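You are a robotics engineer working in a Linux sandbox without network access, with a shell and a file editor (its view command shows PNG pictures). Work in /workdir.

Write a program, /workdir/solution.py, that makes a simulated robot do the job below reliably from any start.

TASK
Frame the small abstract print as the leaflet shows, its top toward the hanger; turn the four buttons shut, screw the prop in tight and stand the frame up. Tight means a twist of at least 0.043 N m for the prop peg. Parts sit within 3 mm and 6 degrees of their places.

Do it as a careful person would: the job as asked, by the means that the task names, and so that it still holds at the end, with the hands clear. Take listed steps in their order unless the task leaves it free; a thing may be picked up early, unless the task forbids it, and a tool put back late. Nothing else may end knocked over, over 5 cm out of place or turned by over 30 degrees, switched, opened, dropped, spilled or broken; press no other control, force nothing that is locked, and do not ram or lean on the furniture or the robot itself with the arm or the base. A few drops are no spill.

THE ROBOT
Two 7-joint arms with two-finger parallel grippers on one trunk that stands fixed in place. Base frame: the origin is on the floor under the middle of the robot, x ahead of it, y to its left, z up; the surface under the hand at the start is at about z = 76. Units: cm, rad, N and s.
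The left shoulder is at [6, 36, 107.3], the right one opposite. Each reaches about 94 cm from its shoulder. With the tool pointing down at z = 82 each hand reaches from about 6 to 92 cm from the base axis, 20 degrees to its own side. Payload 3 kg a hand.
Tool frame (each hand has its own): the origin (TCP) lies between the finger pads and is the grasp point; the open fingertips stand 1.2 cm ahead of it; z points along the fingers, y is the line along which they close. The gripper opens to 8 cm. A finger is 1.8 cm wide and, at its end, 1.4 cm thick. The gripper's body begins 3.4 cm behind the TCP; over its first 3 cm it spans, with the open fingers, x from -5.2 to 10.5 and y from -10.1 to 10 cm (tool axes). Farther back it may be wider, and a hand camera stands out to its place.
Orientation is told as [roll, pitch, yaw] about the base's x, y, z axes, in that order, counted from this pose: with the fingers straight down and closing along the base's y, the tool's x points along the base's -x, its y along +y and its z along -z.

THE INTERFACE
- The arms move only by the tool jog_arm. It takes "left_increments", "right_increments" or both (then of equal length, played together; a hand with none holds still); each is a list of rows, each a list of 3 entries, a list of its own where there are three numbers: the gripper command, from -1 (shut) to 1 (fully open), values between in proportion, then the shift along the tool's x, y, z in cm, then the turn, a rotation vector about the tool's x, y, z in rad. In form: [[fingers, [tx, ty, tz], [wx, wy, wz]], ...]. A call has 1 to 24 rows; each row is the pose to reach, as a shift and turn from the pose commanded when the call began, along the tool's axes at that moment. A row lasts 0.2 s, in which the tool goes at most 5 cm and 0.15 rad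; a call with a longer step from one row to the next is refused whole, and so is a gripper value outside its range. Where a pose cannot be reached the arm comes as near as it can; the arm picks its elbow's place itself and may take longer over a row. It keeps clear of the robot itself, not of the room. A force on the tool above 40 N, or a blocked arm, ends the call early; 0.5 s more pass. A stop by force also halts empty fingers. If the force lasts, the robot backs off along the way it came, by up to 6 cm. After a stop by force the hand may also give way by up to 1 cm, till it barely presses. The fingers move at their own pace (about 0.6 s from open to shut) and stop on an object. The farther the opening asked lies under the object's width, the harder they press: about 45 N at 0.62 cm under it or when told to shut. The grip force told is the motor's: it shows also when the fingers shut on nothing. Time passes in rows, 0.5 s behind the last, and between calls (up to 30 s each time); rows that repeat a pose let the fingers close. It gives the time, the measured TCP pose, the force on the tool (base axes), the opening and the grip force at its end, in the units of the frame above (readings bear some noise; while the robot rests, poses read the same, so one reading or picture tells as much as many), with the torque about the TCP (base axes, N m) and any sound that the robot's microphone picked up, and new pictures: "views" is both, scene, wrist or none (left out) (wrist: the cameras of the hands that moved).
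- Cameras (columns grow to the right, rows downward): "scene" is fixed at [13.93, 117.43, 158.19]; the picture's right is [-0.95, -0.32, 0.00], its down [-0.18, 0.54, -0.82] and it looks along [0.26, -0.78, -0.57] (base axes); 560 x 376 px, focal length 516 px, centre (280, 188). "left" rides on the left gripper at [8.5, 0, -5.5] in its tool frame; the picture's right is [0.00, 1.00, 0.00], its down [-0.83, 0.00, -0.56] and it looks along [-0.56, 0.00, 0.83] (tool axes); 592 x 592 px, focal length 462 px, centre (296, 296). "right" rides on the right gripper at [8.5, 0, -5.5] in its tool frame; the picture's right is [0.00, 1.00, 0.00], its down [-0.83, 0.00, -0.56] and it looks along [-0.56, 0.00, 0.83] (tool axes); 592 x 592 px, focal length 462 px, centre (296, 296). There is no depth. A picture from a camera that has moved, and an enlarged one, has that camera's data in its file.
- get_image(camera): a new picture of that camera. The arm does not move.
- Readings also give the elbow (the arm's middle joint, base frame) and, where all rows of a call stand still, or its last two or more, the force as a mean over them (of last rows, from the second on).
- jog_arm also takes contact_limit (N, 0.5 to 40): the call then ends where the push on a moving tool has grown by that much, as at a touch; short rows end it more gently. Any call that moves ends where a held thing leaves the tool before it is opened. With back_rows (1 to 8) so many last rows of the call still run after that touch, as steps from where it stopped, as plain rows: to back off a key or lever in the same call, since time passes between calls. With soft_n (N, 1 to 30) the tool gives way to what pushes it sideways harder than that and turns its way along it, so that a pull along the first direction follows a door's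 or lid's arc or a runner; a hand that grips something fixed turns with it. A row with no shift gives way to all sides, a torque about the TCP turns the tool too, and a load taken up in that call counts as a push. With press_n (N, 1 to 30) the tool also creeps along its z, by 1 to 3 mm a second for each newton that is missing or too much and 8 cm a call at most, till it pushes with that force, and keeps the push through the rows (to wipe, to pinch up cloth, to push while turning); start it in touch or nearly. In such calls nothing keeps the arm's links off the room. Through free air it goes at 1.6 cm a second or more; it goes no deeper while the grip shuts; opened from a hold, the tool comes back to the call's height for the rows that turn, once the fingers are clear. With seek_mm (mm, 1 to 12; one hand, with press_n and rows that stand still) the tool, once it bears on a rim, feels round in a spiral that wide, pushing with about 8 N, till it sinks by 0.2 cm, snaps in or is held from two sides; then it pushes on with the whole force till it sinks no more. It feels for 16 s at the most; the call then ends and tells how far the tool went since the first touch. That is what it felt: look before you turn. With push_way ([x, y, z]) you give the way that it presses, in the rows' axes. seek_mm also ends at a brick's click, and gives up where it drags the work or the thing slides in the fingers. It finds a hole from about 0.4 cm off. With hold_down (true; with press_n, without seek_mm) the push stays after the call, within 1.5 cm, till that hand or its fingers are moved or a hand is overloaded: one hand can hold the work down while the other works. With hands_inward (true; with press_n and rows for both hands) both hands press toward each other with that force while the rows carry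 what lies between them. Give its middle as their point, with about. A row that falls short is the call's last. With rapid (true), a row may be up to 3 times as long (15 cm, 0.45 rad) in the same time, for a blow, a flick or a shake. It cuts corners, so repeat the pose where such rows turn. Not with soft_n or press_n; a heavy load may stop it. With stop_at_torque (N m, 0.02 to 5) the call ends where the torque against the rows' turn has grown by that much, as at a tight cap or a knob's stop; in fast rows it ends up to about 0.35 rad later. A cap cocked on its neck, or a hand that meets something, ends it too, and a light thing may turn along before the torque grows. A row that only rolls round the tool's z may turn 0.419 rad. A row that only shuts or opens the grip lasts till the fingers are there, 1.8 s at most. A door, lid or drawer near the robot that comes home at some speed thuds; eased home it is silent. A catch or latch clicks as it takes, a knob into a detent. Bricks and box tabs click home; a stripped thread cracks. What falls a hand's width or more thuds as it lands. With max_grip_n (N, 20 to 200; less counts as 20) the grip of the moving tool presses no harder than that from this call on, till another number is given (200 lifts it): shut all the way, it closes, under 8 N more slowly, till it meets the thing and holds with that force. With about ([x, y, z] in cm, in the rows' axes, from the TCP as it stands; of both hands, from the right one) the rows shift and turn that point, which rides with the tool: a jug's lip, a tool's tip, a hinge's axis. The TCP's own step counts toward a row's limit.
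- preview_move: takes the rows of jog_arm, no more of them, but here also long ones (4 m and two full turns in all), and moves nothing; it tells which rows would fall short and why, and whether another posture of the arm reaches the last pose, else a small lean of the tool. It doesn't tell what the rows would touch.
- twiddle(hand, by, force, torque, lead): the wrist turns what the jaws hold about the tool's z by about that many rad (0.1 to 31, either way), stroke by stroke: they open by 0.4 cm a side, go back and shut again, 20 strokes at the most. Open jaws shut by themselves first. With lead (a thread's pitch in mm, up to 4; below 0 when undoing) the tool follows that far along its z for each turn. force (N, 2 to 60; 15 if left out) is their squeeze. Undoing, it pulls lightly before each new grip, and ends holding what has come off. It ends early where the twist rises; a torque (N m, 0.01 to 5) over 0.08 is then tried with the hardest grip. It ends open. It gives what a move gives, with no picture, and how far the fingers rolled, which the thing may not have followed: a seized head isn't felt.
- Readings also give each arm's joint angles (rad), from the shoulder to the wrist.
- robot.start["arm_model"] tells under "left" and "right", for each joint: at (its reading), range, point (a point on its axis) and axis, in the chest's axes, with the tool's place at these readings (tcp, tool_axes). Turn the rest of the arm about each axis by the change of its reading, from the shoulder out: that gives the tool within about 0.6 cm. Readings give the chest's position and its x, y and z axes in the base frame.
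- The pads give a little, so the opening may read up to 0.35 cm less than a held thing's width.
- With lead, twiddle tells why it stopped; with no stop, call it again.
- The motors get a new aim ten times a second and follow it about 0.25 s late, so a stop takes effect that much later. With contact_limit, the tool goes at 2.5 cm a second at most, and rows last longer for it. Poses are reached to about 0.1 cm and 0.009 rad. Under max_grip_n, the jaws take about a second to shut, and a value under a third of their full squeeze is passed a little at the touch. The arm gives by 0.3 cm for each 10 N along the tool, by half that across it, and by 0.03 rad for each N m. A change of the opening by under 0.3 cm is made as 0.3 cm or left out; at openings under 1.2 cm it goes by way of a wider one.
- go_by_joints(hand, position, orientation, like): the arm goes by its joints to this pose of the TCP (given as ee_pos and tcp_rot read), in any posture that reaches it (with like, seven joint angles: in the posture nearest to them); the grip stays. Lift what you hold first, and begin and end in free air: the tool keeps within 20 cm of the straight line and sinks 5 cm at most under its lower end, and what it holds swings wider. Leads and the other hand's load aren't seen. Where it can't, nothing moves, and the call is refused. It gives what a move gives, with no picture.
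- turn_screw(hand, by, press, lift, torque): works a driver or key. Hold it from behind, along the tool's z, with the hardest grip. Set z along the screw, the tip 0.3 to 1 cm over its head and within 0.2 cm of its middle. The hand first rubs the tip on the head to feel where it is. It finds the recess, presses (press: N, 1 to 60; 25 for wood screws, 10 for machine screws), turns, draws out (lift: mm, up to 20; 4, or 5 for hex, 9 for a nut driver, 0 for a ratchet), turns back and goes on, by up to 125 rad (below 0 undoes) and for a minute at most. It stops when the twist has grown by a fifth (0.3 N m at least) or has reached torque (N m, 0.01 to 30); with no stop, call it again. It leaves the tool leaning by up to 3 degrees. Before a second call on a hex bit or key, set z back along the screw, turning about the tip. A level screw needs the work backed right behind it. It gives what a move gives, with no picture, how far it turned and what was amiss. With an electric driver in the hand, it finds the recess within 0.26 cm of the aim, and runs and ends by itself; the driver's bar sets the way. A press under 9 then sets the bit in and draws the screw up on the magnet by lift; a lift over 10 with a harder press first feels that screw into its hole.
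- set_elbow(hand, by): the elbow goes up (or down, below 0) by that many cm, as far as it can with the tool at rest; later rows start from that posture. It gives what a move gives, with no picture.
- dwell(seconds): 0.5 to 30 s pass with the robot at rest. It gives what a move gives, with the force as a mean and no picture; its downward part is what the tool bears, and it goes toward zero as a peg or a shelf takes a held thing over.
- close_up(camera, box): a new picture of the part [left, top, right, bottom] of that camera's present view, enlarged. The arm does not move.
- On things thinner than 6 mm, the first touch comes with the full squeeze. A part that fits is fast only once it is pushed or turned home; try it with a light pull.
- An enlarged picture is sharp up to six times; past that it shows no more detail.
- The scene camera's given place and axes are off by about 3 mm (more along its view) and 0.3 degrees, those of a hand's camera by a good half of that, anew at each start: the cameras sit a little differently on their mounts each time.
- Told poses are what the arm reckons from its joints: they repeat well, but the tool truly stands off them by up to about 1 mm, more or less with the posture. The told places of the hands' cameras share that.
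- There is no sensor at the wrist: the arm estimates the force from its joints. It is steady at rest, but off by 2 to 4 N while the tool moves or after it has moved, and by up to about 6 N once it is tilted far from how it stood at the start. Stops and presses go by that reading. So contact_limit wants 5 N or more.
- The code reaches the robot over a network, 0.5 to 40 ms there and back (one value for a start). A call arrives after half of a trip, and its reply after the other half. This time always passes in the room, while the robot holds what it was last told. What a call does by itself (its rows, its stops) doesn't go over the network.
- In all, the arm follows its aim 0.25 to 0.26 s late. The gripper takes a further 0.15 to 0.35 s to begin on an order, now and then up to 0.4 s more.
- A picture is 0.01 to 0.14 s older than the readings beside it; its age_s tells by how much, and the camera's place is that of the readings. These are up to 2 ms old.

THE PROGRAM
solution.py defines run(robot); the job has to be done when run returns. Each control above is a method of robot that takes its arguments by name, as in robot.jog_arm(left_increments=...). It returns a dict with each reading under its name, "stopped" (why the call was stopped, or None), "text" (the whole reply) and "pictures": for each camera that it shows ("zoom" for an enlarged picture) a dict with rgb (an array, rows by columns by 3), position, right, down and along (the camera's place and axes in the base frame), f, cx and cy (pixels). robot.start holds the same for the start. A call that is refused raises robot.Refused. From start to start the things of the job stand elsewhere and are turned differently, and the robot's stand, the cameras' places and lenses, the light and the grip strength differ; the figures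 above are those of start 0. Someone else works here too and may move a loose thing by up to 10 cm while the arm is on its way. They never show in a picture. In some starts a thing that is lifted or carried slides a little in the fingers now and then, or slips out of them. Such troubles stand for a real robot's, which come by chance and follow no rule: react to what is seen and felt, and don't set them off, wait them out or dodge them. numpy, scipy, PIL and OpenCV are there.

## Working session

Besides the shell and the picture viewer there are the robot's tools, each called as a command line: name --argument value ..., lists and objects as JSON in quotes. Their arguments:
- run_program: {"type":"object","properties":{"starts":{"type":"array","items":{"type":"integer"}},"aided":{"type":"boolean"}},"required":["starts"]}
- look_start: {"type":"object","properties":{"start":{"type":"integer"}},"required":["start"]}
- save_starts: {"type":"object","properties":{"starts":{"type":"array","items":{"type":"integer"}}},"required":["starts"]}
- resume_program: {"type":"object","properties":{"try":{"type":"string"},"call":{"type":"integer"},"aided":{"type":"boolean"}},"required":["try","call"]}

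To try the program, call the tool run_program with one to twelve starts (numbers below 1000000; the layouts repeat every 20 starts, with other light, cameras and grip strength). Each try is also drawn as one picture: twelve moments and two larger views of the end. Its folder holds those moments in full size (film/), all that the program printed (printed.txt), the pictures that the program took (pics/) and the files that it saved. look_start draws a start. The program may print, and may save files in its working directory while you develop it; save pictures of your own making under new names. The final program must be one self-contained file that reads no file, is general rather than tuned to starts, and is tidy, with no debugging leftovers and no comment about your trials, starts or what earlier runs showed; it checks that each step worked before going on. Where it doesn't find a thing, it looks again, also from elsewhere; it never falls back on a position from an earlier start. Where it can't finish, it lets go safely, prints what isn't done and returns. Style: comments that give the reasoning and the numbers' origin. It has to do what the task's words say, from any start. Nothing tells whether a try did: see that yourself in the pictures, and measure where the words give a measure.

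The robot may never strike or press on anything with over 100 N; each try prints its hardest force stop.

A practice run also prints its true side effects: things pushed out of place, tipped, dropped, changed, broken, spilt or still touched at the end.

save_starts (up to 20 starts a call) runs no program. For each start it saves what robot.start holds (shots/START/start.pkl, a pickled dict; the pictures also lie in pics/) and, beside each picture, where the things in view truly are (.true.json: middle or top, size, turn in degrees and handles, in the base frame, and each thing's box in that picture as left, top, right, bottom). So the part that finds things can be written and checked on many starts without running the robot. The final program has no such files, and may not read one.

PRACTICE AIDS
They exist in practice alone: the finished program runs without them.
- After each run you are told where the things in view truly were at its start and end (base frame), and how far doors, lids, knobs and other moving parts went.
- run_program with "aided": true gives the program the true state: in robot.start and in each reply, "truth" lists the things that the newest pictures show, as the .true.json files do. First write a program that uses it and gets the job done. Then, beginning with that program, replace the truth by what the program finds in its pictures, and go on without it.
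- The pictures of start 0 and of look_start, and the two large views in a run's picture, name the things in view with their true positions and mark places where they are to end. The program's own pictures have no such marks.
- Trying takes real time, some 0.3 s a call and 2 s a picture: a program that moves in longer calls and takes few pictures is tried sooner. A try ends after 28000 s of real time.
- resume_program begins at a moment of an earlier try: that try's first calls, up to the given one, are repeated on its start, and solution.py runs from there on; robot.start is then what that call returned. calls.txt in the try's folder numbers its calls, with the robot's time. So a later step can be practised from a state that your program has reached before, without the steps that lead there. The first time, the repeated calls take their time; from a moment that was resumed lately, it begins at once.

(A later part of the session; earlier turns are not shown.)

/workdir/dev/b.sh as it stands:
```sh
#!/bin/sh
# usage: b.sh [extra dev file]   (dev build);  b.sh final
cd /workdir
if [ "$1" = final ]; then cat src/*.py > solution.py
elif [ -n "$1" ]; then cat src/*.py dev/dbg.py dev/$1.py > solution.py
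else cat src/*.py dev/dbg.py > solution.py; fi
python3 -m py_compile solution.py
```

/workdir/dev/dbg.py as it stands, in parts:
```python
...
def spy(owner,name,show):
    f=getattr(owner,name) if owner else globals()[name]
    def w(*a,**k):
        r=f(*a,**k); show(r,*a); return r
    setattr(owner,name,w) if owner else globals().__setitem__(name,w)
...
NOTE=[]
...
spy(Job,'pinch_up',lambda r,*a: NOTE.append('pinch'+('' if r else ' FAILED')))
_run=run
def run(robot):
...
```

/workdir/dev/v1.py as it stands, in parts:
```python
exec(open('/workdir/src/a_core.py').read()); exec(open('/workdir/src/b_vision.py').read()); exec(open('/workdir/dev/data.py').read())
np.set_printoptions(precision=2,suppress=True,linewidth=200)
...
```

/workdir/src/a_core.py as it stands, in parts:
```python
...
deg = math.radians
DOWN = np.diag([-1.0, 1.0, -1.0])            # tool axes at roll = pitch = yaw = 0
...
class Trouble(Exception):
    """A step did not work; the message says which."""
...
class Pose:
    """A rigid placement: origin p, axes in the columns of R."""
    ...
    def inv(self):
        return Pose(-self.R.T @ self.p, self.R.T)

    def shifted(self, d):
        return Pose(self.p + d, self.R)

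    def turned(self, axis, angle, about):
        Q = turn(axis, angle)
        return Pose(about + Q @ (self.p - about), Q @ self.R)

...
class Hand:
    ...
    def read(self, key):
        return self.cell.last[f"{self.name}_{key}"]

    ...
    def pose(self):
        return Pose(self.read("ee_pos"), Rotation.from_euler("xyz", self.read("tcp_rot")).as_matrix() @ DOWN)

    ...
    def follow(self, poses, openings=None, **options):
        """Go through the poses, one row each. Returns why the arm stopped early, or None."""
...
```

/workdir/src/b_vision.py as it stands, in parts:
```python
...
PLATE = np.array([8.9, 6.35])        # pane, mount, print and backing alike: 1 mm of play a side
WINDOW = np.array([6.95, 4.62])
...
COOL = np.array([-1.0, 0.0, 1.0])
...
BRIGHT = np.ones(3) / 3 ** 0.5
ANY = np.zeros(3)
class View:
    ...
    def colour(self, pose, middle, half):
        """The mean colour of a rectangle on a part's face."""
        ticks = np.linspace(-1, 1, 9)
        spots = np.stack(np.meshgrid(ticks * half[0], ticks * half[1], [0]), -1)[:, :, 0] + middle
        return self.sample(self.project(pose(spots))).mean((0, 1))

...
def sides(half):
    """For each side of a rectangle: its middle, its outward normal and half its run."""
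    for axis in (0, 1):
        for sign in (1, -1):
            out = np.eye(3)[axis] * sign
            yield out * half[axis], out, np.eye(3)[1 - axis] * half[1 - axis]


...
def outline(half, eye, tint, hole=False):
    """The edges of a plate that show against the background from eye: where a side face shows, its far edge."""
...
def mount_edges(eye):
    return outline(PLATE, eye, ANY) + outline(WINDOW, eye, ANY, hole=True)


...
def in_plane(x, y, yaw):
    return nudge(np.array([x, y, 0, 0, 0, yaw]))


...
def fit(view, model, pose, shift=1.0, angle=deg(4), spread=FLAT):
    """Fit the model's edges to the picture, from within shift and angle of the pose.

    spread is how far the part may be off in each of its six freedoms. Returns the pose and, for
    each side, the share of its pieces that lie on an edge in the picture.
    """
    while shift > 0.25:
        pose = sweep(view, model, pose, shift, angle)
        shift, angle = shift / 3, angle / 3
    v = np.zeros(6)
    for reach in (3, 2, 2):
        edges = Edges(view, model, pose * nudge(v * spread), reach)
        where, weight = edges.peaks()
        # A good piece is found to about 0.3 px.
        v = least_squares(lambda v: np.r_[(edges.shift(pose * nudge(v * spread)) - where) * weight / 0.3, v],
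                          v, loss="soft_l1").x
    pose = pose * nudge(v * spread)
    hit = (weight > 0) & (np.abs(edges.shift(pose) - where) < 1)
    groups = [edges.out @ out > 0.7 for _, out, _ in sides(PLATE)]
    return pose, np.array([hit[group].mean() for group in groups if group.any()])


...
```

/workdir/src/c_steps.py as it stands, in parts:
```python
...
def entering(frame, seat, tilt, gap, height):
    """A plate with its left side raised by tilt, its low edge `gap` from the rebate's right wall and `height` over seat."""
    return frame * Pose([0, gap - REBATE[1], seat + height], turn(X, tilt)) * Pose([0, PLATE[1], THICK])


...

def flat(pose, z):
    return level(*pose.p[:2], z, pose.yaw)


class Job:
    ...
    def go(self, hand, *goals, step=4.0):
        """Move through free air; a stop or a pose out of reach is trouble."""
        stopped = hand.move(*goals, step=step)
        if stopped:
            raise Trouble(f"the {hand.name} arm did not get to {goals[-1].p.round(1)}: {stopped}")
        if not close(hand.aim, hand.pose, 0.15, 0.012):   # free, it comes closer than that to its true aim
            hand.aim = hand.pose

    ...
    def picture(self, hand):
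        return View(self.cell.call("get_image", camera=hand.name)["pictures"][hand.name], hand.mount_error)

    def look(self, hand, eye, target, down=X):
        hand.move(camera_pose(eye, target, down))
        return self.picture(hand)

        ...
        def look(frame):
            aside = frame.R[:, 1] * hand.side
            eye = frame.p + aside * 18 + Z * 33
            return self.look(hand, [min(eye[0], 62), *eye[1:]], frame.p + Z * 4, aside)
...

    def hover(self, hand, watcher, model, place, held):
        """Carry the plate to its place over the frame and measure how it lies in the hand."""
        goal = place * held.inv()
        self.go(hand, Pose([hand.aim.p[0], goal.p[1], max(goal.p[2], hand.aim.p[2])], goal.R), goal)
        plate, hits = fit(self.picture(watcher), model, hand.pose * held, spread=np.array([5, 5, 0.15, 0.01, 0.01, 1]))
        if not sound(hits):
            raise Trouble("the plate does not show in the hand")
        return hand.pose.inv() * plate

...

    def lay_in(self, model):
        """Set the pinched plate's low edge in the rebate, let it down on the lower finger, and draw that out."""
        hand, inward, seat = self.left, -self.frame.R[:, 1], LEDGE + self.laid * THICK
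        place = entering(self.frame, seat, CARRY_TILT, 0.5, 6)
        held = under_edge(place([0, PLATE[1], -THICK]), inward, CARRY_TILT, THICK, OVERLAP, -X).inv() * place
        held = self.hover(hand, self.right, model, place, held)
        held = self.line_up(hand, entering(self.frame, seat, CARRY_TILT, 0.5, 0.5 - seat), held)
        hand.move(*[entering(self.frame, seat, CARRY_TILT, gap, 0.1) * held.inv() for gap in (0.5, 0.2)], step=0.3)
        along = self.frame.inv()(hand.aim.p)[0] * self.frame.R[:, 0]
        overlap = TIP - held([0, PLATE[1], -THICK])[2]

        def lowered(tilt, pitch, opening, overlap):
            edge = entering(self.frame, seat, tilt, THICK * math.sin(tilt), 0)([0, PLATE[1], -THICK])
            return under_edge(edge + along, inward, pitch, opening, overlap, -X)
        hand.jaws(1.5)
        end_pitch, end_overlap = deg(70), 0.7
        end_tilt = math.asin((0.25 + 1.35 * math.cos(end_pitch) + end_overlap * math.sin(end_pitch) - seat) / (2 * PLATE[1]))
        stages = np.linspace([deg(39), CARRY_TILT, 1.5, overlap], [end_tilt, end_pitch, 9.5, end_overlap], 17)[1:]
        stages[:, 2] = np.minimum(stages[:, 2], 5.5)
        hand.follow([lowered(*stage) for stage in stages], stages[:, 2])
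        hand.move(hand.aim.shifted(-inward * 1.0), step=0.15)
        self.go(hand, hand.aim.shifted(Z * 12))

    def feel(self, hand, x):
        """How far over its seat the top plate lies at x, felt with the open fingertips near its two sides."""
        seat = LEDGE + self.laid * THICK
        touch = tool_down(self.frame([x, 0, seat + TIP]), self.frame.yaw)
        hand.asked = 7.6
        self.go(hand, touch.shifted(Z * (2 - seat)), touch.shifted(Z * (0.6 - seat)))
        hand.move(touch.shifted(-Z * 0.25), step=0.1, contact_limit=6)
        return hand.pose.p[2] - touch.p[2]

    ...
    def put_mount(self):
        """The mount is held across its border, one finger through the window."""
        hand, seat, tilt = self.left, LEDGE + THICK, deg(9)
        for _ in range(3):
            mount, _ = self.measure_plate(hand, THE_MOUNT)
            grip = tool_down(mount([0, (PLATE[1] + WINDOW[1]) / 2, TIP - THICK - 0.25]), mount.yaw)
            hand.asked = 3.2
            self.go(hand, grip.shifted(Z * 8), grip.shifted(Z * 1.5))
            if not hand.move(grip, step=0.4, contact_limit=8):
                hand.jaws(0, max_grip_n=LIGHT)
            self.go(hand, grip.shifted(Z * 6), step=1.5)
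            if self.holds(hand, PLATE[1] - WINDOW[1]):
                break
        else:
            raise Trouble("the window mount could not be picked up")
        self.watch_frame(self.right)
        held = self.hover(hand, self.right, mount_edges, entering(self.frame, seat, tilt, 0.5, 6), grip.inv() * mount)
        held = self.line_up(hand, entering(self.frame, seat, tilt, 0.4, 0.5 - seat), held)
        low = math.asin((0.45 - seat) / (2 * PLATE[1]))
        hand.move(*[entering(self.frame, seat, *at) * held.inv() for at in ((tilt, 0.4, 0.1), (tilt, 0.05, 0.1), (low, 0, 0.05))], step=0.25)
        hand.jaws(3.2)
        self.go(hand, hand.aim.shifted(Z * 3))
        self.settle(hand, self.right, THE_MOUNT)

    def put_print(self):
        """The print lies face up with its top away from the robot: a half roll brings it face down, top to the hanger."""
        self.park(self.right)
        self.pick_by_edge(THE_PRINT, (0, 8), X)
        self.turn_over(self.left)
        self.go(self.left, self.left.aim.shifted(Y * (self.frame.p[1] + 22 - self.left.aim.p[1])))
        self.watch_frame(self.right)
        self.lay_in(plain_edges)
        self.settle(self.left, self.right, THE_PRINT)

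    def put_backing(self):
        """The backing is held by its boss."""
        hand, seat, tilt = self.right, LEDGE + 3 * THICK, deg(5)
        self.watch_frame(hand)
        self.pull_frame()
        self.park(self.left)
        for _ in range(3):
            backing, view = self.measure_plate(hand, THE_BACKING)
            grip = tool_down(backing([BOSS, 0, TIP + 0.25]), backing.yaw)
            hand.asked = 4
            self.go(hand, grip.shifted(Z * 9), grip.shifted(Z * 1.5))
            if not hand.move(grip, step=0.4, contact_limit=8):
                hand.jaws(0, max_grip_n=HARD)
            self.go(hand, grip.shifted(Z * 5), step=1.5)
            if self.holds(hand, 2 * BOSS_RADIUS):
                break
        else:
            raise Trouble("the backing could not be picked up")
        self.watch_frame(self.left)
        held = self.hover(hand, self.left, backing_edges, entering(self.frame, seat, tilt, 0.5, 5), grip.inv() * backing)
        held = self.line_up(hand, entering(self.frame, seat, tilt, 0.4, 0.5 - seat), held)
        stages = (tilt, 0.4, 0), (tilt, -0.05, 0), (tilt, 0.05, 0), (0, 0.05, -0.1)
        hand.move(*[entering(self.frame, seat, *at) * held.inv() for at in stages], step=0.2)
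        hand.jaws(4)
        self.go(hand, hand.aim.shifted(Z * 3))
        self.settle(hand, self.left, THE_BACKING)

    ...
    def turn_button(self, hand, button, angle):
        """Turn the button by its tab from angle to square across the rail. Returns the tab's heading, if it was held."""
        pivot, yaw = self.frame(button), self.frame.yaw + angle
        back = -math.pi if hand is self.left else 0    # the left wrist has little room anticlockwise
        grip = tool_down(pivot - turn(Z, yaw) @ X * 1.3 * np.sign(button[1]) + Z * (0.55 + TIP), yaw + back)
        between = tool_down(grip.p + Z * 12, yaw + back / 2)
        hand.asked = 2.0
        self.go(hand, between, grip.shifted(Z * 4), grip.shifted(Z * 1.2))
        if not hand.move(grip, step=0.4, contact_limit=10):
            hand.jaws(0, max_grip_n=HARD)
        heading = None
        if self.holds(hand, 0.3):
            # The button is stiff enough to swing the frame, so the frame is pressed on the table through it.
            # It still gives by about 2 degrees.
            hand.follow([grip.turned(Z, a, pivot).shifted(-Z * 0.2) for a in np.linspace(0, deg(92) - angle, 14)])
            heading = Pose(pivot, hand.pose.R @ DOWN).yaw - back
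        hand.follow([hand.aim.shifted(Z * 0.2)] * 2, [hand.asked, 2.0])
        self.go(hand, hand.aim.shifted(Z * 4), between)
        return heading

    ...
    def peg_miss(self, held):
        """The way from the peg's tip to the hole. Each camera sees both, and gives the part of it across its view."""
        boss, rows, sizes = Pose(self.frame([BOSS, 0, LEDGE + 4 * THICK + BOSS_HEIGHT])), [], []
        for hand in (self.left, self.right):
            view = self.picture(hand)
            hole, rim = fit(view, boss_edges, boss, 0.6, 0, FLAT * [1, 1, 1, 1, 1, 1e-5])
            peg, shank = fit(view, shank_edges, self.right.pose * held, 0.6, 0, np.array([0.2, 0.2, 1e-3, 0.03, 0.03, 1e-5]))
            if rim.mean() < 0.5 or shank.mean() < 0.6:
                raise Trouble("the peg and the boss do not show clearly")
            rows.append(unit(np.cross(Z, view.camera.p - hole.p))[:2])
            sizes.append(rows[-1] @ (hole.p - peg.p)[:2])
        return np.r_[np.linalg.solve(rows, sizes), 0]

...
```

View /workdir/dev/m.png

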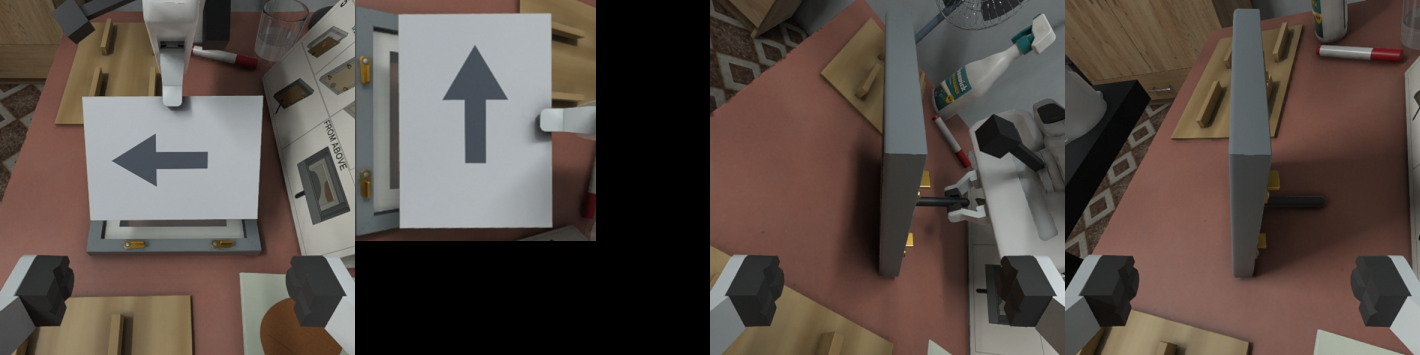

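```bash
cd /workdir && cat > dev/ed.py <<'E'
def sub(f,a,b,n=1):
    f='/workdir/'+f; s=open(f).read(); assert s.count(a)>=1,(f,a); assert n!=1 or s.count(a)==1,('many',a); open(f,'w').write(s.replace(a,b))
def between(f,a,b,new):
    f='/workdir/'+f; s=open(f).read(); i=s.index(a); j=s.index(b,i+1); open(f,'w').write(s[:i]+new+s[j:])
A,B,C='src/a_core.py','src/b_vision.py','src/c_steps.py'
E
python3 - <<'E'
exec(open('/workdir/dev/ed.py').read())
between(C,'    def hover(','    def lay_in','''    def in_hand(self, hand, watcher, model, held, shift):
        """How the plate lies in the hand, as the watcher sees it. The pads keep it in its plane."""
        view = self.picture(watcher)
        for reach in (shift, 2):
            plate, hits = fit(view, model, hand.pose * held, reach, deg(5) * reach, np.array([5, 5, 0.1, 0.01, 0.01, 1]))
            if np.sort(hits)[1] >= 0.4 and hits.mean() >= 0.6:
                return hand.pose.inv() * plate, view
        raise Trouble("the plate does not show in the hand")

    def hover(self, hand, watcher, model, place, held):
        """Carry the plate to its place over the frame and look how it lies in the hand."""
        goal = place * held.inv()
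        self.go(hand, Pose([hand.aim.p[0], goal.p[1], max(goal.p[2], hand.aim.p[2])], goal.R), goal)
        return self.in_hand(hand, watcher, model, held, 1.0)

    def line_up(self, hand, watcher, model, place, held):
        """Bring the plate to the place, well within its 1 mm of play lengthwise, and return how it then rides on the aim.

        The arm sticks on tiny moves, so it corrects by coming anew from above; and the plate may slide
        between the pads at any time, so each round ends with a look.
        """
        bias = in_plane(0, 0, 0)
        for _ in range(6):
            aim = place * bias * held.inv()
            self.go(hand, aim.shifted(Z * 1.5), aim, aim, step=1)
            lag = place.inv() * hand.pose * held
            bias = in_plane(-0.6 * lag.p[0], 0, -0.6 * lag.yaw) * bias
            held = self.in_hand(hand, watcher, model, held, 0.7)[0]
            miss = place.inv() * hand.pose * held
            if abs(miss.p[0]) < 0.045 and abs(miss.yaw) < deg(0.35) and np.linalg.norm(miss.p[1:]) < 0.25:
                break
        return hand.aim.inv() * place * Pose([0, *miss.p[1:]])

''')
sub(C,'''        held = self.hover(hand, self.right, model, place, held)
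        held = self.line_up(hand, entering(''','''        held, view = self.hover(hand, self.right, model, place, held)
        if check:
            check(view, hand.pose * held)
        held = self.line_up(hand, self.right, model, entering(''')
sub(C,'def lay_in(self, model):','def lay_in(self, model, check=None):')
sub(C,'''        held = self.hover(hand, self.right, mount_edges, entering(self.frame, seat, tilt, 0.5, 6), grip.inv() * mount)
        held = self.line_up(hand, entering''','''        held, _ = self.hover(hand, self.right, mount_edges, entering(self.frame, seat, tilt, 0.5, 6), grip.inv() * mount)
        held = self.line_up(hand, self.right, mount_edges, entering''')
sub(C,'''        held = self.hover(hand, self.left, backing_edges, entering(self.frame, seat, tilt, 0.5, 5), grip.inv() * backing)
        held = self.line_up(hand, entering''','''        held, _ = self.hover(hand, self.left, backing_edges, entering(self.frame, seat, tilt, 0.5, 5), grip.inv() * backing)
        held = self.line_up(hand, self.left, backing_edges, entering''')
sub(C,"        self.lay_in(plain_edges)\n","        self.lay_in(plain_edges, check_arrow)\n")
sub(C,'''def flat(pose, z):''','''def check_arrow(view, picture):
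    """The dark arrow on the print's back has the barbs of its head 2.5 cm from the middle, toward the top."""
    top, bottom = (view.colour(picture, [x, 1.5, 0], [0.3, 0.3]).sum() for x in (-2.5, 2.5))
    if top > 0.8 * bottom:
        raise Trouble("the arrow on the print does not point to the hanger")


def flat(pose, z):''')
sub(C,'''        self.go(hand, touch.shifted(Z * (2 - seat)), touch.shifted(Z * (0.6 - seat)))
''','''        self.go(hand, Pose([*hand.aim.p[:2], touch.p[2] + 2.5 - seat], hand.aim.R), touch.shifted(Z * (2 - seat)), touch.shifted(Z * (0.6 - seat)))
''')
sub(C,'''        self.go(hand, hand.aim.shifted(Z * 12))

    def feel''','''        self.go(hand, hand.aim.shifted(Z * 4))

    def feel''')
sub(C,'''            hand.follow([grip.turned(Z, a, pivot).shifted(-Z * 0.2) for a in np.linspace(0, deg(92) - angle, 14)])
            heading = Pose(pivot, hand.pose.R @ DOWN).yaw - back
''','''            hand.follow([grip] * 4 + [grip.turned(Z, a, pivot) for a in np.linspace(0, deg(92) - angle, 14)], press_n=12)
            hand.aim = hand.pose
            heading = Pose(pivot, hand.pose.R @ DOWN).yaw - back
''')
sub(B,'''    groups = [edges.out @ out > 0.7 for _, out, _ in sides(PLATE)]
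    return pose, np.array([hit[group].mean() for group in groups if group.any()])''','''    side = np.argmax(edges.out @ np.array([X, -X, Y, -Y]).T, 1)
    return pose, np.array([hit[side == k].mean() for k in np.unique(side)])''')
sub(B,"outline(PLATE, eye, ANY) + outline(WINDOW, eye, ANY, hole=True)","outline(PLATE, eye, BRIGHT) + outline(WINDOW, eye, COOL, hole=True)")
sub(C,"rim.mean() < 0.5 or shank.mean() < 0.6","rim.mean() < 0.5 or shank.mean() < 0.5")
sub('dev/dbg.py',"_run=run","""def _lu(r,self,hand,w,m,place,held):
    d=(held.inv()*r); NOTE.append('slid(%.2f %.2f %.1f)'%(d.p[0],d.p[1],math.degrees(d.yaw)) if np.abs(d.p[:2]).max()>0.2 or abs(d.yaw)>0.015 else '')
spy(Job,'line_up',_lu)
spy(Job,'turn_button',lambda r,self,*a: NOTE.append('b%.0f'%math.degrees(self.frame.yaw)))
_run=run""")
E
dev/b.sh
```

```text
(no output)
```

run_program --starts '[17,9,4]' --aided true

```text
start 17: the program ran to its end; ended at 119 s after 73 calls; force stops 0; side effects: lamp is still touched; picture: runs/028_start17/film.png
truly, at the start (base frame, cm): small photo frame middle [31.9, 1.5, 77.1], turned -87.0 degrees; small pane middle [30.7, 35.1, 78.7], turned -91.0 degrees; window mount middle [30.5, 19.1, 78.7], turned -91.0 degrees; small abstract print middle [31.9, -16.0, 78.7], turned -92.0 degrees; small backing board middle [31.4, -31.9, 79.2], turned 88.0 degrees; prop peg middle [44.3, -24.2, 80.7], turned -92.0 degrees; spray bottle trigger middle [47.4, 43.6, 98.5], turned to -0.0 degrees (shut 0.0, open 20.0); spray bottle middle [48.0, 40.0, 89.5], turned -80.0 degrees; checked cloth middle [54.9, -38.2, 76.6], its own corners [[61.4, -42.8, 76.5], [63.1, -45.6, 76.3], [63.6, -45.0, 76.1], [55.2, -37.1, 77.0]], 26% lying open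; dry-wipe marker middle [52.6, 29.6, 76.9], turned -108.0 degrees; marker cap middle [57.5, 28.0, 76.9], turned -108.0 degrees; tumbler middle [63.0, 31.0, 80.6], turned -90.0 degrees; print board middle [34.2, -24.0, 77.6], turned -92.0 degrees; sand abstract print middle [65.6, -23.3, 76.0], its own corners [[51.4, -11.9, 76.0], [50.2, -32.9, 76.0], [79.8, -34.7, 76.0], [81.1, -13.7, 76.0]], 100% lying open; kitten print middle [65.8, -23.2, 76.1], its own corners [[51.6, -11.9, 76.1], [50.5, -32.9, 76.1], [80.1, -34.4, 76.1], [81.2, -13.5, 76.1]], 100% lying open; rust abstract print middle [66.1, -23.1, 76.1], its own corners [[51.7, -11.9, 76.1], [50.7, -32.9, 76.1], [80.4, -34.2, 76.1], [81.4, -13.2, 76.1]], 100% lying open
truly, at the end (base frame, cm): small photo frame middle [45.1, 1.7, 77.1], turned 90.0 degrees; small pane middle [32.3, 34.8, 78.7], turned -79.0 degrees; window mount middle [30.5, 19.1, 78.7], turned -91.0 degrees; small abstract print middle [31.9, -16.0, 78.7], turned -92.0 degrees; small backing board middle [31.4, -31.9, 79.2], turned 88.0 degrees; prop peg middle [44.3, -24.2, 80.7], turned -92.0 degrees; spray bottle trigger middle [47.4, 43.6, 98.5], turned to -0.0 degrees (shut 0.0, open 20.0); spray bottle middle [48.0, 40.0, 89.5], turned -80.0 degrees; pane board middle [30.6, 27.1, 77.3], turned -91.0 degrees; print board middle [34.2, -24.0, 77.6], turned -92.0 degrees; dry-wipe marker middle [52.6, 29.6, 76.9], turned -108.0 degrees; upper right turn button middle [38.6, 8.9, 78.6], turned to 0.0 degrees (shut 0.0, open 180.0); checked cloth middle [54.9, -38.2, 76.6], its own corners [[61.4, -42.8, 76.5], [63.1, -45.6, 76.3], [63.6, -45.0, 76.1], [55.2, -37.1, 77.0]], 26% lying open
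truly, parts that move: spray bottle trigger turns from 0 (shut) to 20 (open) degrees: -0 at the start, -0 to -0 on the way, -0 at the end; upper left turn button turns from 0 (shut) to 180 (open) degrees: 0 at the start, 0 to 0 on the way, 0 at the end; lower left turn button turns from 0 (shut) to 180 (open) degrees: 0 at the start, 0 to 0 on the way, 0 at the end; upper right turn button turns from 0 (shut) to 180 (open) degrees: 0 at the start, 0 to 0 on the way, 0 at the end; lower right turn button turns from 0 (shut) to 180 (open) degrees: 0 at the start, 0 to 0 on the way, 0 at the end; left table drawer slides from 0 (shut) to 340 (open) mm: 0 at the start, 0 to 0 on the way, 0 at the end
65 SHORT left [45.   5.1 91.6] [30.8 34.8 91.4] can: row 2 (row 2: the arm would meet the robot's body; short by 3.7 cm and 0.0 rad)"]
Stopped: the left arm did not get to [45.   5.1 91.6]: out of reach. Not done: the pane, the window mount, the print, the backing, the buttons, the peg, standing the frame up.
69 SHORT left [30.7 34.8 78. ] [30.8 34.8 90.4] can: row 6 (row 6: the arm would meet the robot's body; short by 0.4 cm and 0.0 rad)"]
73 STOP ['park', 'let_go'] stopped (left hand): the arm was blocked; the commanded pose is now the measured
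pinch

start 9: the program ran to its end; ended at 128 s after 77 calls; force stops 0; side effects: none; picture: runs/028_start9/film.png
truly, at the start (base frame, cm): small photo frame middle [74.2, 5.7, 77.1], turned 87.0 degrees; small pane middle [66.0, 40.4, 78.7], turned -85.0 degrees; window mount middle [67.4, 24.5, 78.7], turned -85.0 degrees; small abstract print middle [66.4, -13.5, 78.7], turned -87.0 degrees; small backing board middle [67.4, -29.4, 79.2], turned 93.0 degrees; prop peg middle [79.6, -20.9, 80.7], turned -87.0 degrees; print board middle [69.4, -21.3, 77.6], turned -87.0 degrees; upper left turn button middle [69.3, -1.3, 78.6], turned to 0.0 degrees (shut 0.0, open 180.0); pane board middle [66.7, 32.4, 77.3], turned -85.0 degrees; upper right turn button middle [68.0, 13.2, 78.6], turned to 0.0 degrees (shut 0.0, open 180.0); right table drawer middle [74.7, -38.3, 67.1], slid to 0.0 (shut 0.0, open 34.0); checked cloth middle [89.8, -33.2, 76.6], its own corners [[96.4, -37.8, 76.5], [98.1, -40.6, 76.3], [98.6, -40.0, 76.1], [90.2, -32.1, 76.9]], 26% lying open; lower left turn button middle [79.8, -1.8, 78.6], turned to 0.0 degrees (shut 0.0, open 180.0); spray bottle trigger middle [82.4, 48.6, 98.5], turned to -0.0 degrees (shut 0.0, open 20.0)
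truly, at the end (base frame, cm): small photo frame middle [79.3, 4.9, 77.1], turned 91.0 degrees; small pane middle [79.4, 4.9, 77.1], turned -89.0 degrees; window mount middle [67.4, 24.5, 78.7], turned -85.0 degrees; small abstract print middle [66.4, -13.5, 78.7], turned -87.0 degrees; small backing board middle [67.4, -29.4, 79.2], turned 93.0 degrees; prop peg middle [79.6, -20.9, 80.7], turned -87.0 degrees
truly, parts that move: upper left turn button turns from 0 (shut) to 180 (open) degrees: 0 at the start, 0 to 0 on the way, 0 at the end; upper right turn button turns from 0 (shut) to 180 (open) degrees: 0 at the start, 0 to 0 on the way, 0 at the end; right table drawer slides from 0 (shut) to 340 (open) mm: 0 at the start, 0 to 0 on the way, 0 at the end; lower left turn button turns from 0 (shut) to 180 (open) degrees: 0 at the start, 0 to 0 on the way, 0 at the end; spray bottle trigger turns from 0 (shut) to 20 (open) degrees: -0 at the start, -0 to -0 on the way, -0 at the end; lower right turn button turns from 0 (shut) to 180 (open) degrees: 0 at the start, 0 to 0 on the way, 0 at the end; left table drawer slides from 0 (shut) to 340 (open) mm: 0 at the start, 0 to 0 on the way, 0 at the end
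21 SHORT right [ 72.5  14.7 102.9] [ 68.6  11.8 104.2]  can: row 8 (row 8: the arm is stretched; short by 0.7 cm and 0.052 rad)']
71 SHORT left [83.8  5.8 80. ] [82.2  7.4 81.6] can: row 4 (row 4: the arm is stretched; short by 2.3 cm and 0.122 rad)']
Stopped: the left arm did not get to [83.8  5.8 80. ]: out of reach. Not done: the pane, the window mount, the print, the backing, the buttons, the peg, standing the frame up.
75 SHORT left [ 82.2   7.4 106. ] [82.   7.4 95.6] can: row 8 (row 8: the arm is stretched; short by 1.0 cm and 0.0 rad)']
pinch

start 4: the program ran to its end; ended at 129 s after 81 calls; force stops 0; side effects: none; picture: runs/028_start4/film.png
truly, at the start (base frame, cm): small photo frame middle [38.6, 1.2, 77.1], turned -89.0 degrees; small pane middle [37.7, 37.0, 78.7], turned -89.0 degrees; window mount middle [37.9, 21.0, 78.7], turned -89.0 degrees; small abstract print middle [37.3, -18.6, 78.8], turned -89.0 degrees; small backing board middle [37.7, -34.5, 79.3], turned 92.0 degrees; prop peg middle [50.1, -26.3, 80.8], turned -88.0 degrees; sand abstract print middle [70.6, -23.3, 76.0], its own corners [[56.4, -11.9, 76.0], [55.2, -32.9, 76.0], [84.8, -34.7, 76.0], [86.1, -13.7, 76.0]], 100% lying open; kitten print middle [70.8, -23.2, 76.1], its own corners [[56.6, -11.9, 76.1], [55.5, -32.9, 76.1], [85.1, -34.4, 76.1], [86.2, -13.5, 76.1]], 100% lying open; rust abstract print middle [71.1, -23.1, 76.1], its own corners [[56.7, -11.9, 76.1], [55.7, -32.9, 76.1], [85.4, -34.2, 76.1], [86.4, -13.2, 76.1]], 100% lying open; checked cloth middle [59.8, -38.2, 76.6], its own corners [[66.4, -42.8, 76.5], [68.1, -45.6, 76.3], [68.6, -45.0, 76.1], [60.2, -37.1, 77.0]], 26% lying open; spray bottle trigger middle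 [52.4, 43.6, 98.5], turned to -0.0 degrees (shut 0.0, open 20.0); framing leaflet middle [75.0, 6.8, 88.4], turned -90.0 degrees; spray bottle middle [53.0, 40.0, 89.5], turned -80.0 degrees; upper left turn button middle [43.0, 8.4, 78.6], turned to 0.0 degrees (shut 0.0, open 180.0); marker cap middle [62.5, 28.0, 76.9], turned -108.0 degrees; dry-wipe marker middle [57.6, 29.6, 76.9], turned -108.0 degrees
truly, at the end (base frame, cm): small photo frame middle [50.6, 1.3, 77.1], turned 90.0 degrees; small pane middle [37.7, 33.2, 78.7], turned -88.0 degrees; window mount middle [37.9, 21.0, 78.9], turned -89.0 degrees; small abstract print middle [37.3, -18.6, 78.8], turned -89.0 degrees; small backing board middle [37.7, -34.5, 79.3], turned 92.0 degrees; prop peg middle [50.1, -26.3, 80.8], turned -88.0 degrees; spray bottle trigger middle [52.4, 43.6, 98.5], turned to -0.0 degrees (shut 0.0, open 20.0); spray bottle middle [53.0, 40.0, 89.5], turned -80.0 degrees; pane board middle [37.8, 29.0, 77.3], turned -89.0 degrees; print board middle [40.0, -26.5, 77.7], turned -89.0 degrees
truly, parts that move: spray bottle trigger turns from 0 (shut) to 20 (open) degrees: -0 at the start, -0 to -0 on the way, -0 at the end; upper left turn button turns from 0 (shut) to 180 (open) degrees: 0 at the start, 0 to 0 on the way, 0 at the end; upper right turn button turns from 0 (shut) to 180 (open) degrees: 0 at the start, 0 to 0 on the way, 0 at the end; lower left turn button turns from 0 (shut) to 180 (open) degrees: 0 at the start, 0 to 0 on the way, 0 at the end; lower right turn button turns from 0 (shut) to 180 (open) degrees: -0 at the start, -0 to -0 on the way, 0 at the end; left table drawer slides from 0 (shut) to 340 (open) mm: 0 at the start, 0 to 0 on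 the way, 0 at the end
Stopped: the pane is nowhere to be seen. Not done: the pane, the window mount, the print, the backing, the buttons, the peg, standing the frame up.
pinch FAILED
```

```bash
cd /workdir; wc -l src/*.py; cat src/a_core.py; cat dev/b.sh; cat dev/dbg.py
```

```text
  153 src/a_core.py
  284 src/b_vision.py
  587 src/c_steps.py
 1024 total
import math
from collections import namedtuple

import cv2
import numpy as np
from scipy.optimize import least_squares
from scipy.spatial.transform import Rotation

# Lengths are in cm and angles in rad, in the base frame unless said otherwise.
X, Y, Z = np.eye(3)
deg = math.radians
DOWN = np.diag([-1.0, 1.0, -1.0])            # tool axes at roll = pitch = yaw = 0
CAMERA_AT = np.array([8.5, 0.0, -5.5])       # hand camera in the tool frame
CAMERA_AXES = np.array([[0, 1, 0], [-0.8274, 0, -0.5616], [-0.5616, 0, 0.8274]]).T
TIP = 1.2                                    # the fingertips stand this far ahead of the TCP


class Trouble(Exception):
    """A step did not work; the message says which."""


def unit(v):
    return np.asarray(v, float) / np.linalg.norm(v)


def turn(axis, angle):
    return Rotation.from_rotvec(unit(axis) * angle).as_matrix()


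def rotvec(R):
    return Rotation.from_matrix(R).as_rotvec()


def wrap(angle, period=2 * math.pi):
    return (angle + period / 2) % period - period / 2


class Pose:
    """A rigid placement: origin p, axes in the columns of R."""

    def __init__(self, p, R=np.eye(3)):
        self.p, self.R = np.array(p, float), np.array(R, float)

    def __call__(self, points):
        return np.asarray(points, float) @ self.R.T + self.p

    def __mul__(self, other):
        return Pose(self(other.p), self.R @ other.R)

    def inv(self):
        return Pose(-self.R.T @ self.p, self.R.T)

    def shifted(self, d):
        return Pose(self.p + d, self.R)

    def turned(self, axis, angle, about):
        Q = turn(axis, angle)
        return Pose(about + Q @ (self.p - about), Q @ self.R)

    @property
    def yaw(self):
        return math.atan2(self.R[1, 0], self.R[0, 0])


def nudge(v):
    """The pose of a shift v[:3] and a rotation vector v[3:]."""
    return Pose(v[:3], Rotation.from_rotvec(v[3:]).as_matrix())


def level(x, y, z, yaw):
    return Pose([x, y, z], turn(Z, yaw))


class Hand:
    """One arm with its gripper and camera."""

    def __init__(self, cell, name):
        self.cell, self.name = cell, name
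        self.side = 1 if name == "left" else -1
        self.aim, self.asked = self.pose, self.read("opening")   # what was last commanded
        self.mount_error = Pose([0, 0, 0])                       # true camera in the told camera's axes

    def read(self, key):
        return self.cell.last[f"{self.name}_{key}"]

    @property
    def pose(self):
        return Pose(self.read("ee_pos"), Rotation.from_euler("xyz", self.read("tcp_rot")).as_matrix() @ DOWN)

    def rows(self, poses, openings):
        steps = [self.aim.inv() * pose for pose in poses]
        return [[float(np.clip(w / 4 - 1, -1, 1)), s.p.tolist(), rotvec(s.R).tolist()] for s, w in zip(steps, openings)]

    def follow(self, poses, openings=None, **options):
        """Go through the poses, one row each. Returns why the arm stopped early, or None."""
        openings = [self.asked] * len(poses) if openings is None else openings
        for i in range(0, len(poses), 24):
            rows = self.rows(poses[i:i + 24], openings[i:i + 24])
            stopped = self.cell.call("jog_arm", **{f"{self.name}_increments": rows}, **options)["stopped"]
            self.aim, self.asked = poses[i + len(rows) - 1], openings[i + len(rows) - 1]
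            if stopped or not close(self.aim, self.pose, 0.6, 0.04):
                self.aim = self.pose
                return stopped or "out of reach"
        return None

    def move(self, *goals, step=4.0, **options):
        """Go to the goals in turn, in straight lines."""
        return self.follow([q for a, b in zip((self.aim,) + goals, goals) for q in line(a, b, step)], **options)

    def swing(self, goal, like):
        """Go to the goal by the joints, in the posture nearest to `like`."""
        try:
            self.cell.call("go_by_joints", hand=self.name, position=goal.p.tolist(), like=like,
                           orientation=Rotation.from_matrix(goal.R @ DOWN).as_euler("xyz").tolist())
            self.aim = goal
        except self.cell.robot.Refused:
            pass    # nothing has moved, and the posture it has will serve

    def jaws(self, opening, **options):
        return self.follow([self.aim], [opening], **options)


def close(a, b, shift, angle):
    return np.linalg.norm(a.p - b.p) < shift and np.linalg.norm(rotvec(a.R.T @ b.R)) < angle


def line(a, b, step):
    """Poses from a (left out) to b, in steps that a row allows (5 cm, 0.15 rad)."""
    w = rotvec(b.R @ a.R.T)
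    n = max(1, math.ceil(np.linalg.norm(b.p - a.p) / step), math.ceil(np.linalg.norm(w) / 0.13))
    return [Pose(a.p + (b.p - a.p) * s, Rotation.from_rotvec(w * s).as_matrix() @ a.R) for s in np.arange(1, n + 1) / n]


class Cell:
    """The robot and its newest readings."""

    def __init__(self, robot):
        self.robot, self.last = robot, robot.start
        self.left, self.right = Hand(self, "left"), Hand(self, "right")

    def call(self, name, **arguments):
        reply = getattr(self.robot, name)(**arguments)
        if "left_ee_pos" in reply:
            self.last = reply
        return reply


def camera_pose(eye, target, down=X):
    """The tool pose that puts its camera at eye, looking at target, with the picture's down toward `down`."""
    along = unit(np.subtract(target, eye))
    down = unit(down - along * (down @ along))
    R = np.array([np.cross(down, along), down, along]).T @ CAMERA_AXES.T
    return Pose(np.asarray(eye) - R @ CAMERA_AT, R)
#!/bin/sh
# usage: b.sh [extra dev file]   (dev build);  b.sh final
cd /workdir
if [ "$1" = final ]; then cat src/*.py > solution.py
elif [ -n "$1" ]; then cat src/*.py dev/dbg.py dev/$1.py > solution.py
else cat src/*.py dev/dbg.py > solution.py; fi
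python3 -m py_compile solution.py


# ---- dev only
import pickle, sys, traceback
np.set_printoptions(precision=2,suppress=True,linewidth=200)
TRUTH={}; LOG=open('log.txt','w',buffering=1); NC=[0]; QMAX={}
def log(*a): print(*a,file=LOG)
SHORT={'small photo frame':'frame','small pane':'pane','window mount':'mount','small abstract print':'print','small backing board':'backing','prop peg':'peg','pane board':'paneB','print board':'printB'}
_call=Cell.call
def _logged(self,name,**k):
    o=_call(self,name,**k); NC[0]+=1
    for t in o.get('truth',None) or []:
        old=TRUTH.get(t['name']); TRUTH[t['name']]=t
        if t['name'] in SHORT and (old is None or np.abs(np.subtract(old['centre'],t['centre'])).max()>0.15 or abs(old['yaw']-t['yaw'])>1):
            log('      T',SHORT[t['name']],t['centre'],t['yaw'],t['tilt'],t['foot_top_z'])
    f=sys._getframe(1); names=[]
    while f and len(names)<3:
        n=f.f_code.co_name
        if n not in('follow','move','go','jaws','_fl','w','look','picture','<lambda>','swing','run','_run'): names.append(n)
        if n=='run': break
        f=f.f_back
    h=k.get('hand') or k.get('camera') or ('left' if 'left_increments' in k else 'right')
    if name in('get_image','close_up'): log(NC[0],'pic',h,'<'.join(names))
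    else:
        r=lambda key:o[h+'_'+key]
        log(NC[0],h[0],name[:3],'<'.join(names[:2]),np.array(r('ee_pos')),'F',np.array(r('ft_force')),'w',r('opening'),'q',np.round(r('joint angles'),1).tolist(),o.get('stopped') or '')
    if name=='twiddle': log('   ',[l for l in o['text'].split('\n') if not l.startswith(('left_','right_','chest','clock','picture'))])
    if o.get('stopped') and not set(names)&{'feel','screw_in_peg'}: print(NC[0],'STOP',names[:2],o['stopped'][:80])
    return o
Cell.call=_logged
_follow=Hand.follow
def _fl(self,poses,*a,**k):
    r=_follow(self,poses,*a,**k)
    if r=='out of reach':
        t=self.cell.last['text']; m=[l for l in t.split('\n') if 'reach' in l or 'short' in l][:1]
        print(NC[0],'SHORT',self.name,poses[-1].p.round(1),self.pose.p.round(1),str(m)[55:200]); log('   SHORT',m)
    return r
Hand.follow=_fl
def spy(owner,name,show):
    f=getattr(owner,name) if owner else globals()[name]
    def w(*a,**k):
        r=f(*a,**k); show(r,*a); return r
    setattr(owner,name,w) if owner else globals().__setitem__(name,w)
def ps(p): return '%s %.2f'%(p.p,math.degrees(p.yaw))
spy(None,'fit',lambda r,v,m,g,*a: log('    fit',m.__name__,ps(r[0]),'d',(g.inv()*r[0]).p,np.degrees(rotvec((g.inv()*r[0]).R)),r[1]))
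spy(None,'best_supported',lambda r,*a: (log('    sup',ps(r[0]),r[1]),NOTE.append('tilt %.0f/%.2f'%(math.degrees(math.acos(r[0].R[2,2])),r[1]))))
NOTE=[]
spy(Job,'feel',lambda r,*a: (log('    feel %.2f'%r),NOTE.append('%.2f'%r)))
spy(Job,'peg_miss',lambda r,*a: (log('    pegmiss',r),NOTE.append('pm%.2f'%np.linalg.norm(r))))
spy(Job,'pinch_up',lambda r,*a: NOTE.append('pinch'+('' if r else ' FAILED')))
def _lu(r,self,hand,w,m,place,held):
    d=(held.inv()*r); NOTE.append('slid(%.2f %.2f %.1f)'%(d.p[0],d.p[1],math.degrees(d.yaw)) if np.abs(d.p[:2]).max()>0.2 or abs(d.yaw)>0.015 else '')
spy(Job,'line_up',_lu)
spy(Job,'turn_button',lambda r,self,*a: NOTE.append('b%.0f'%math.degrees(self.frame.yaw)))
_run=run
def run(robot):
    try: _run(robot)
    except Exception: print(traceback.format_exc()[-900:])
    print(' '.join(NOTE))
```

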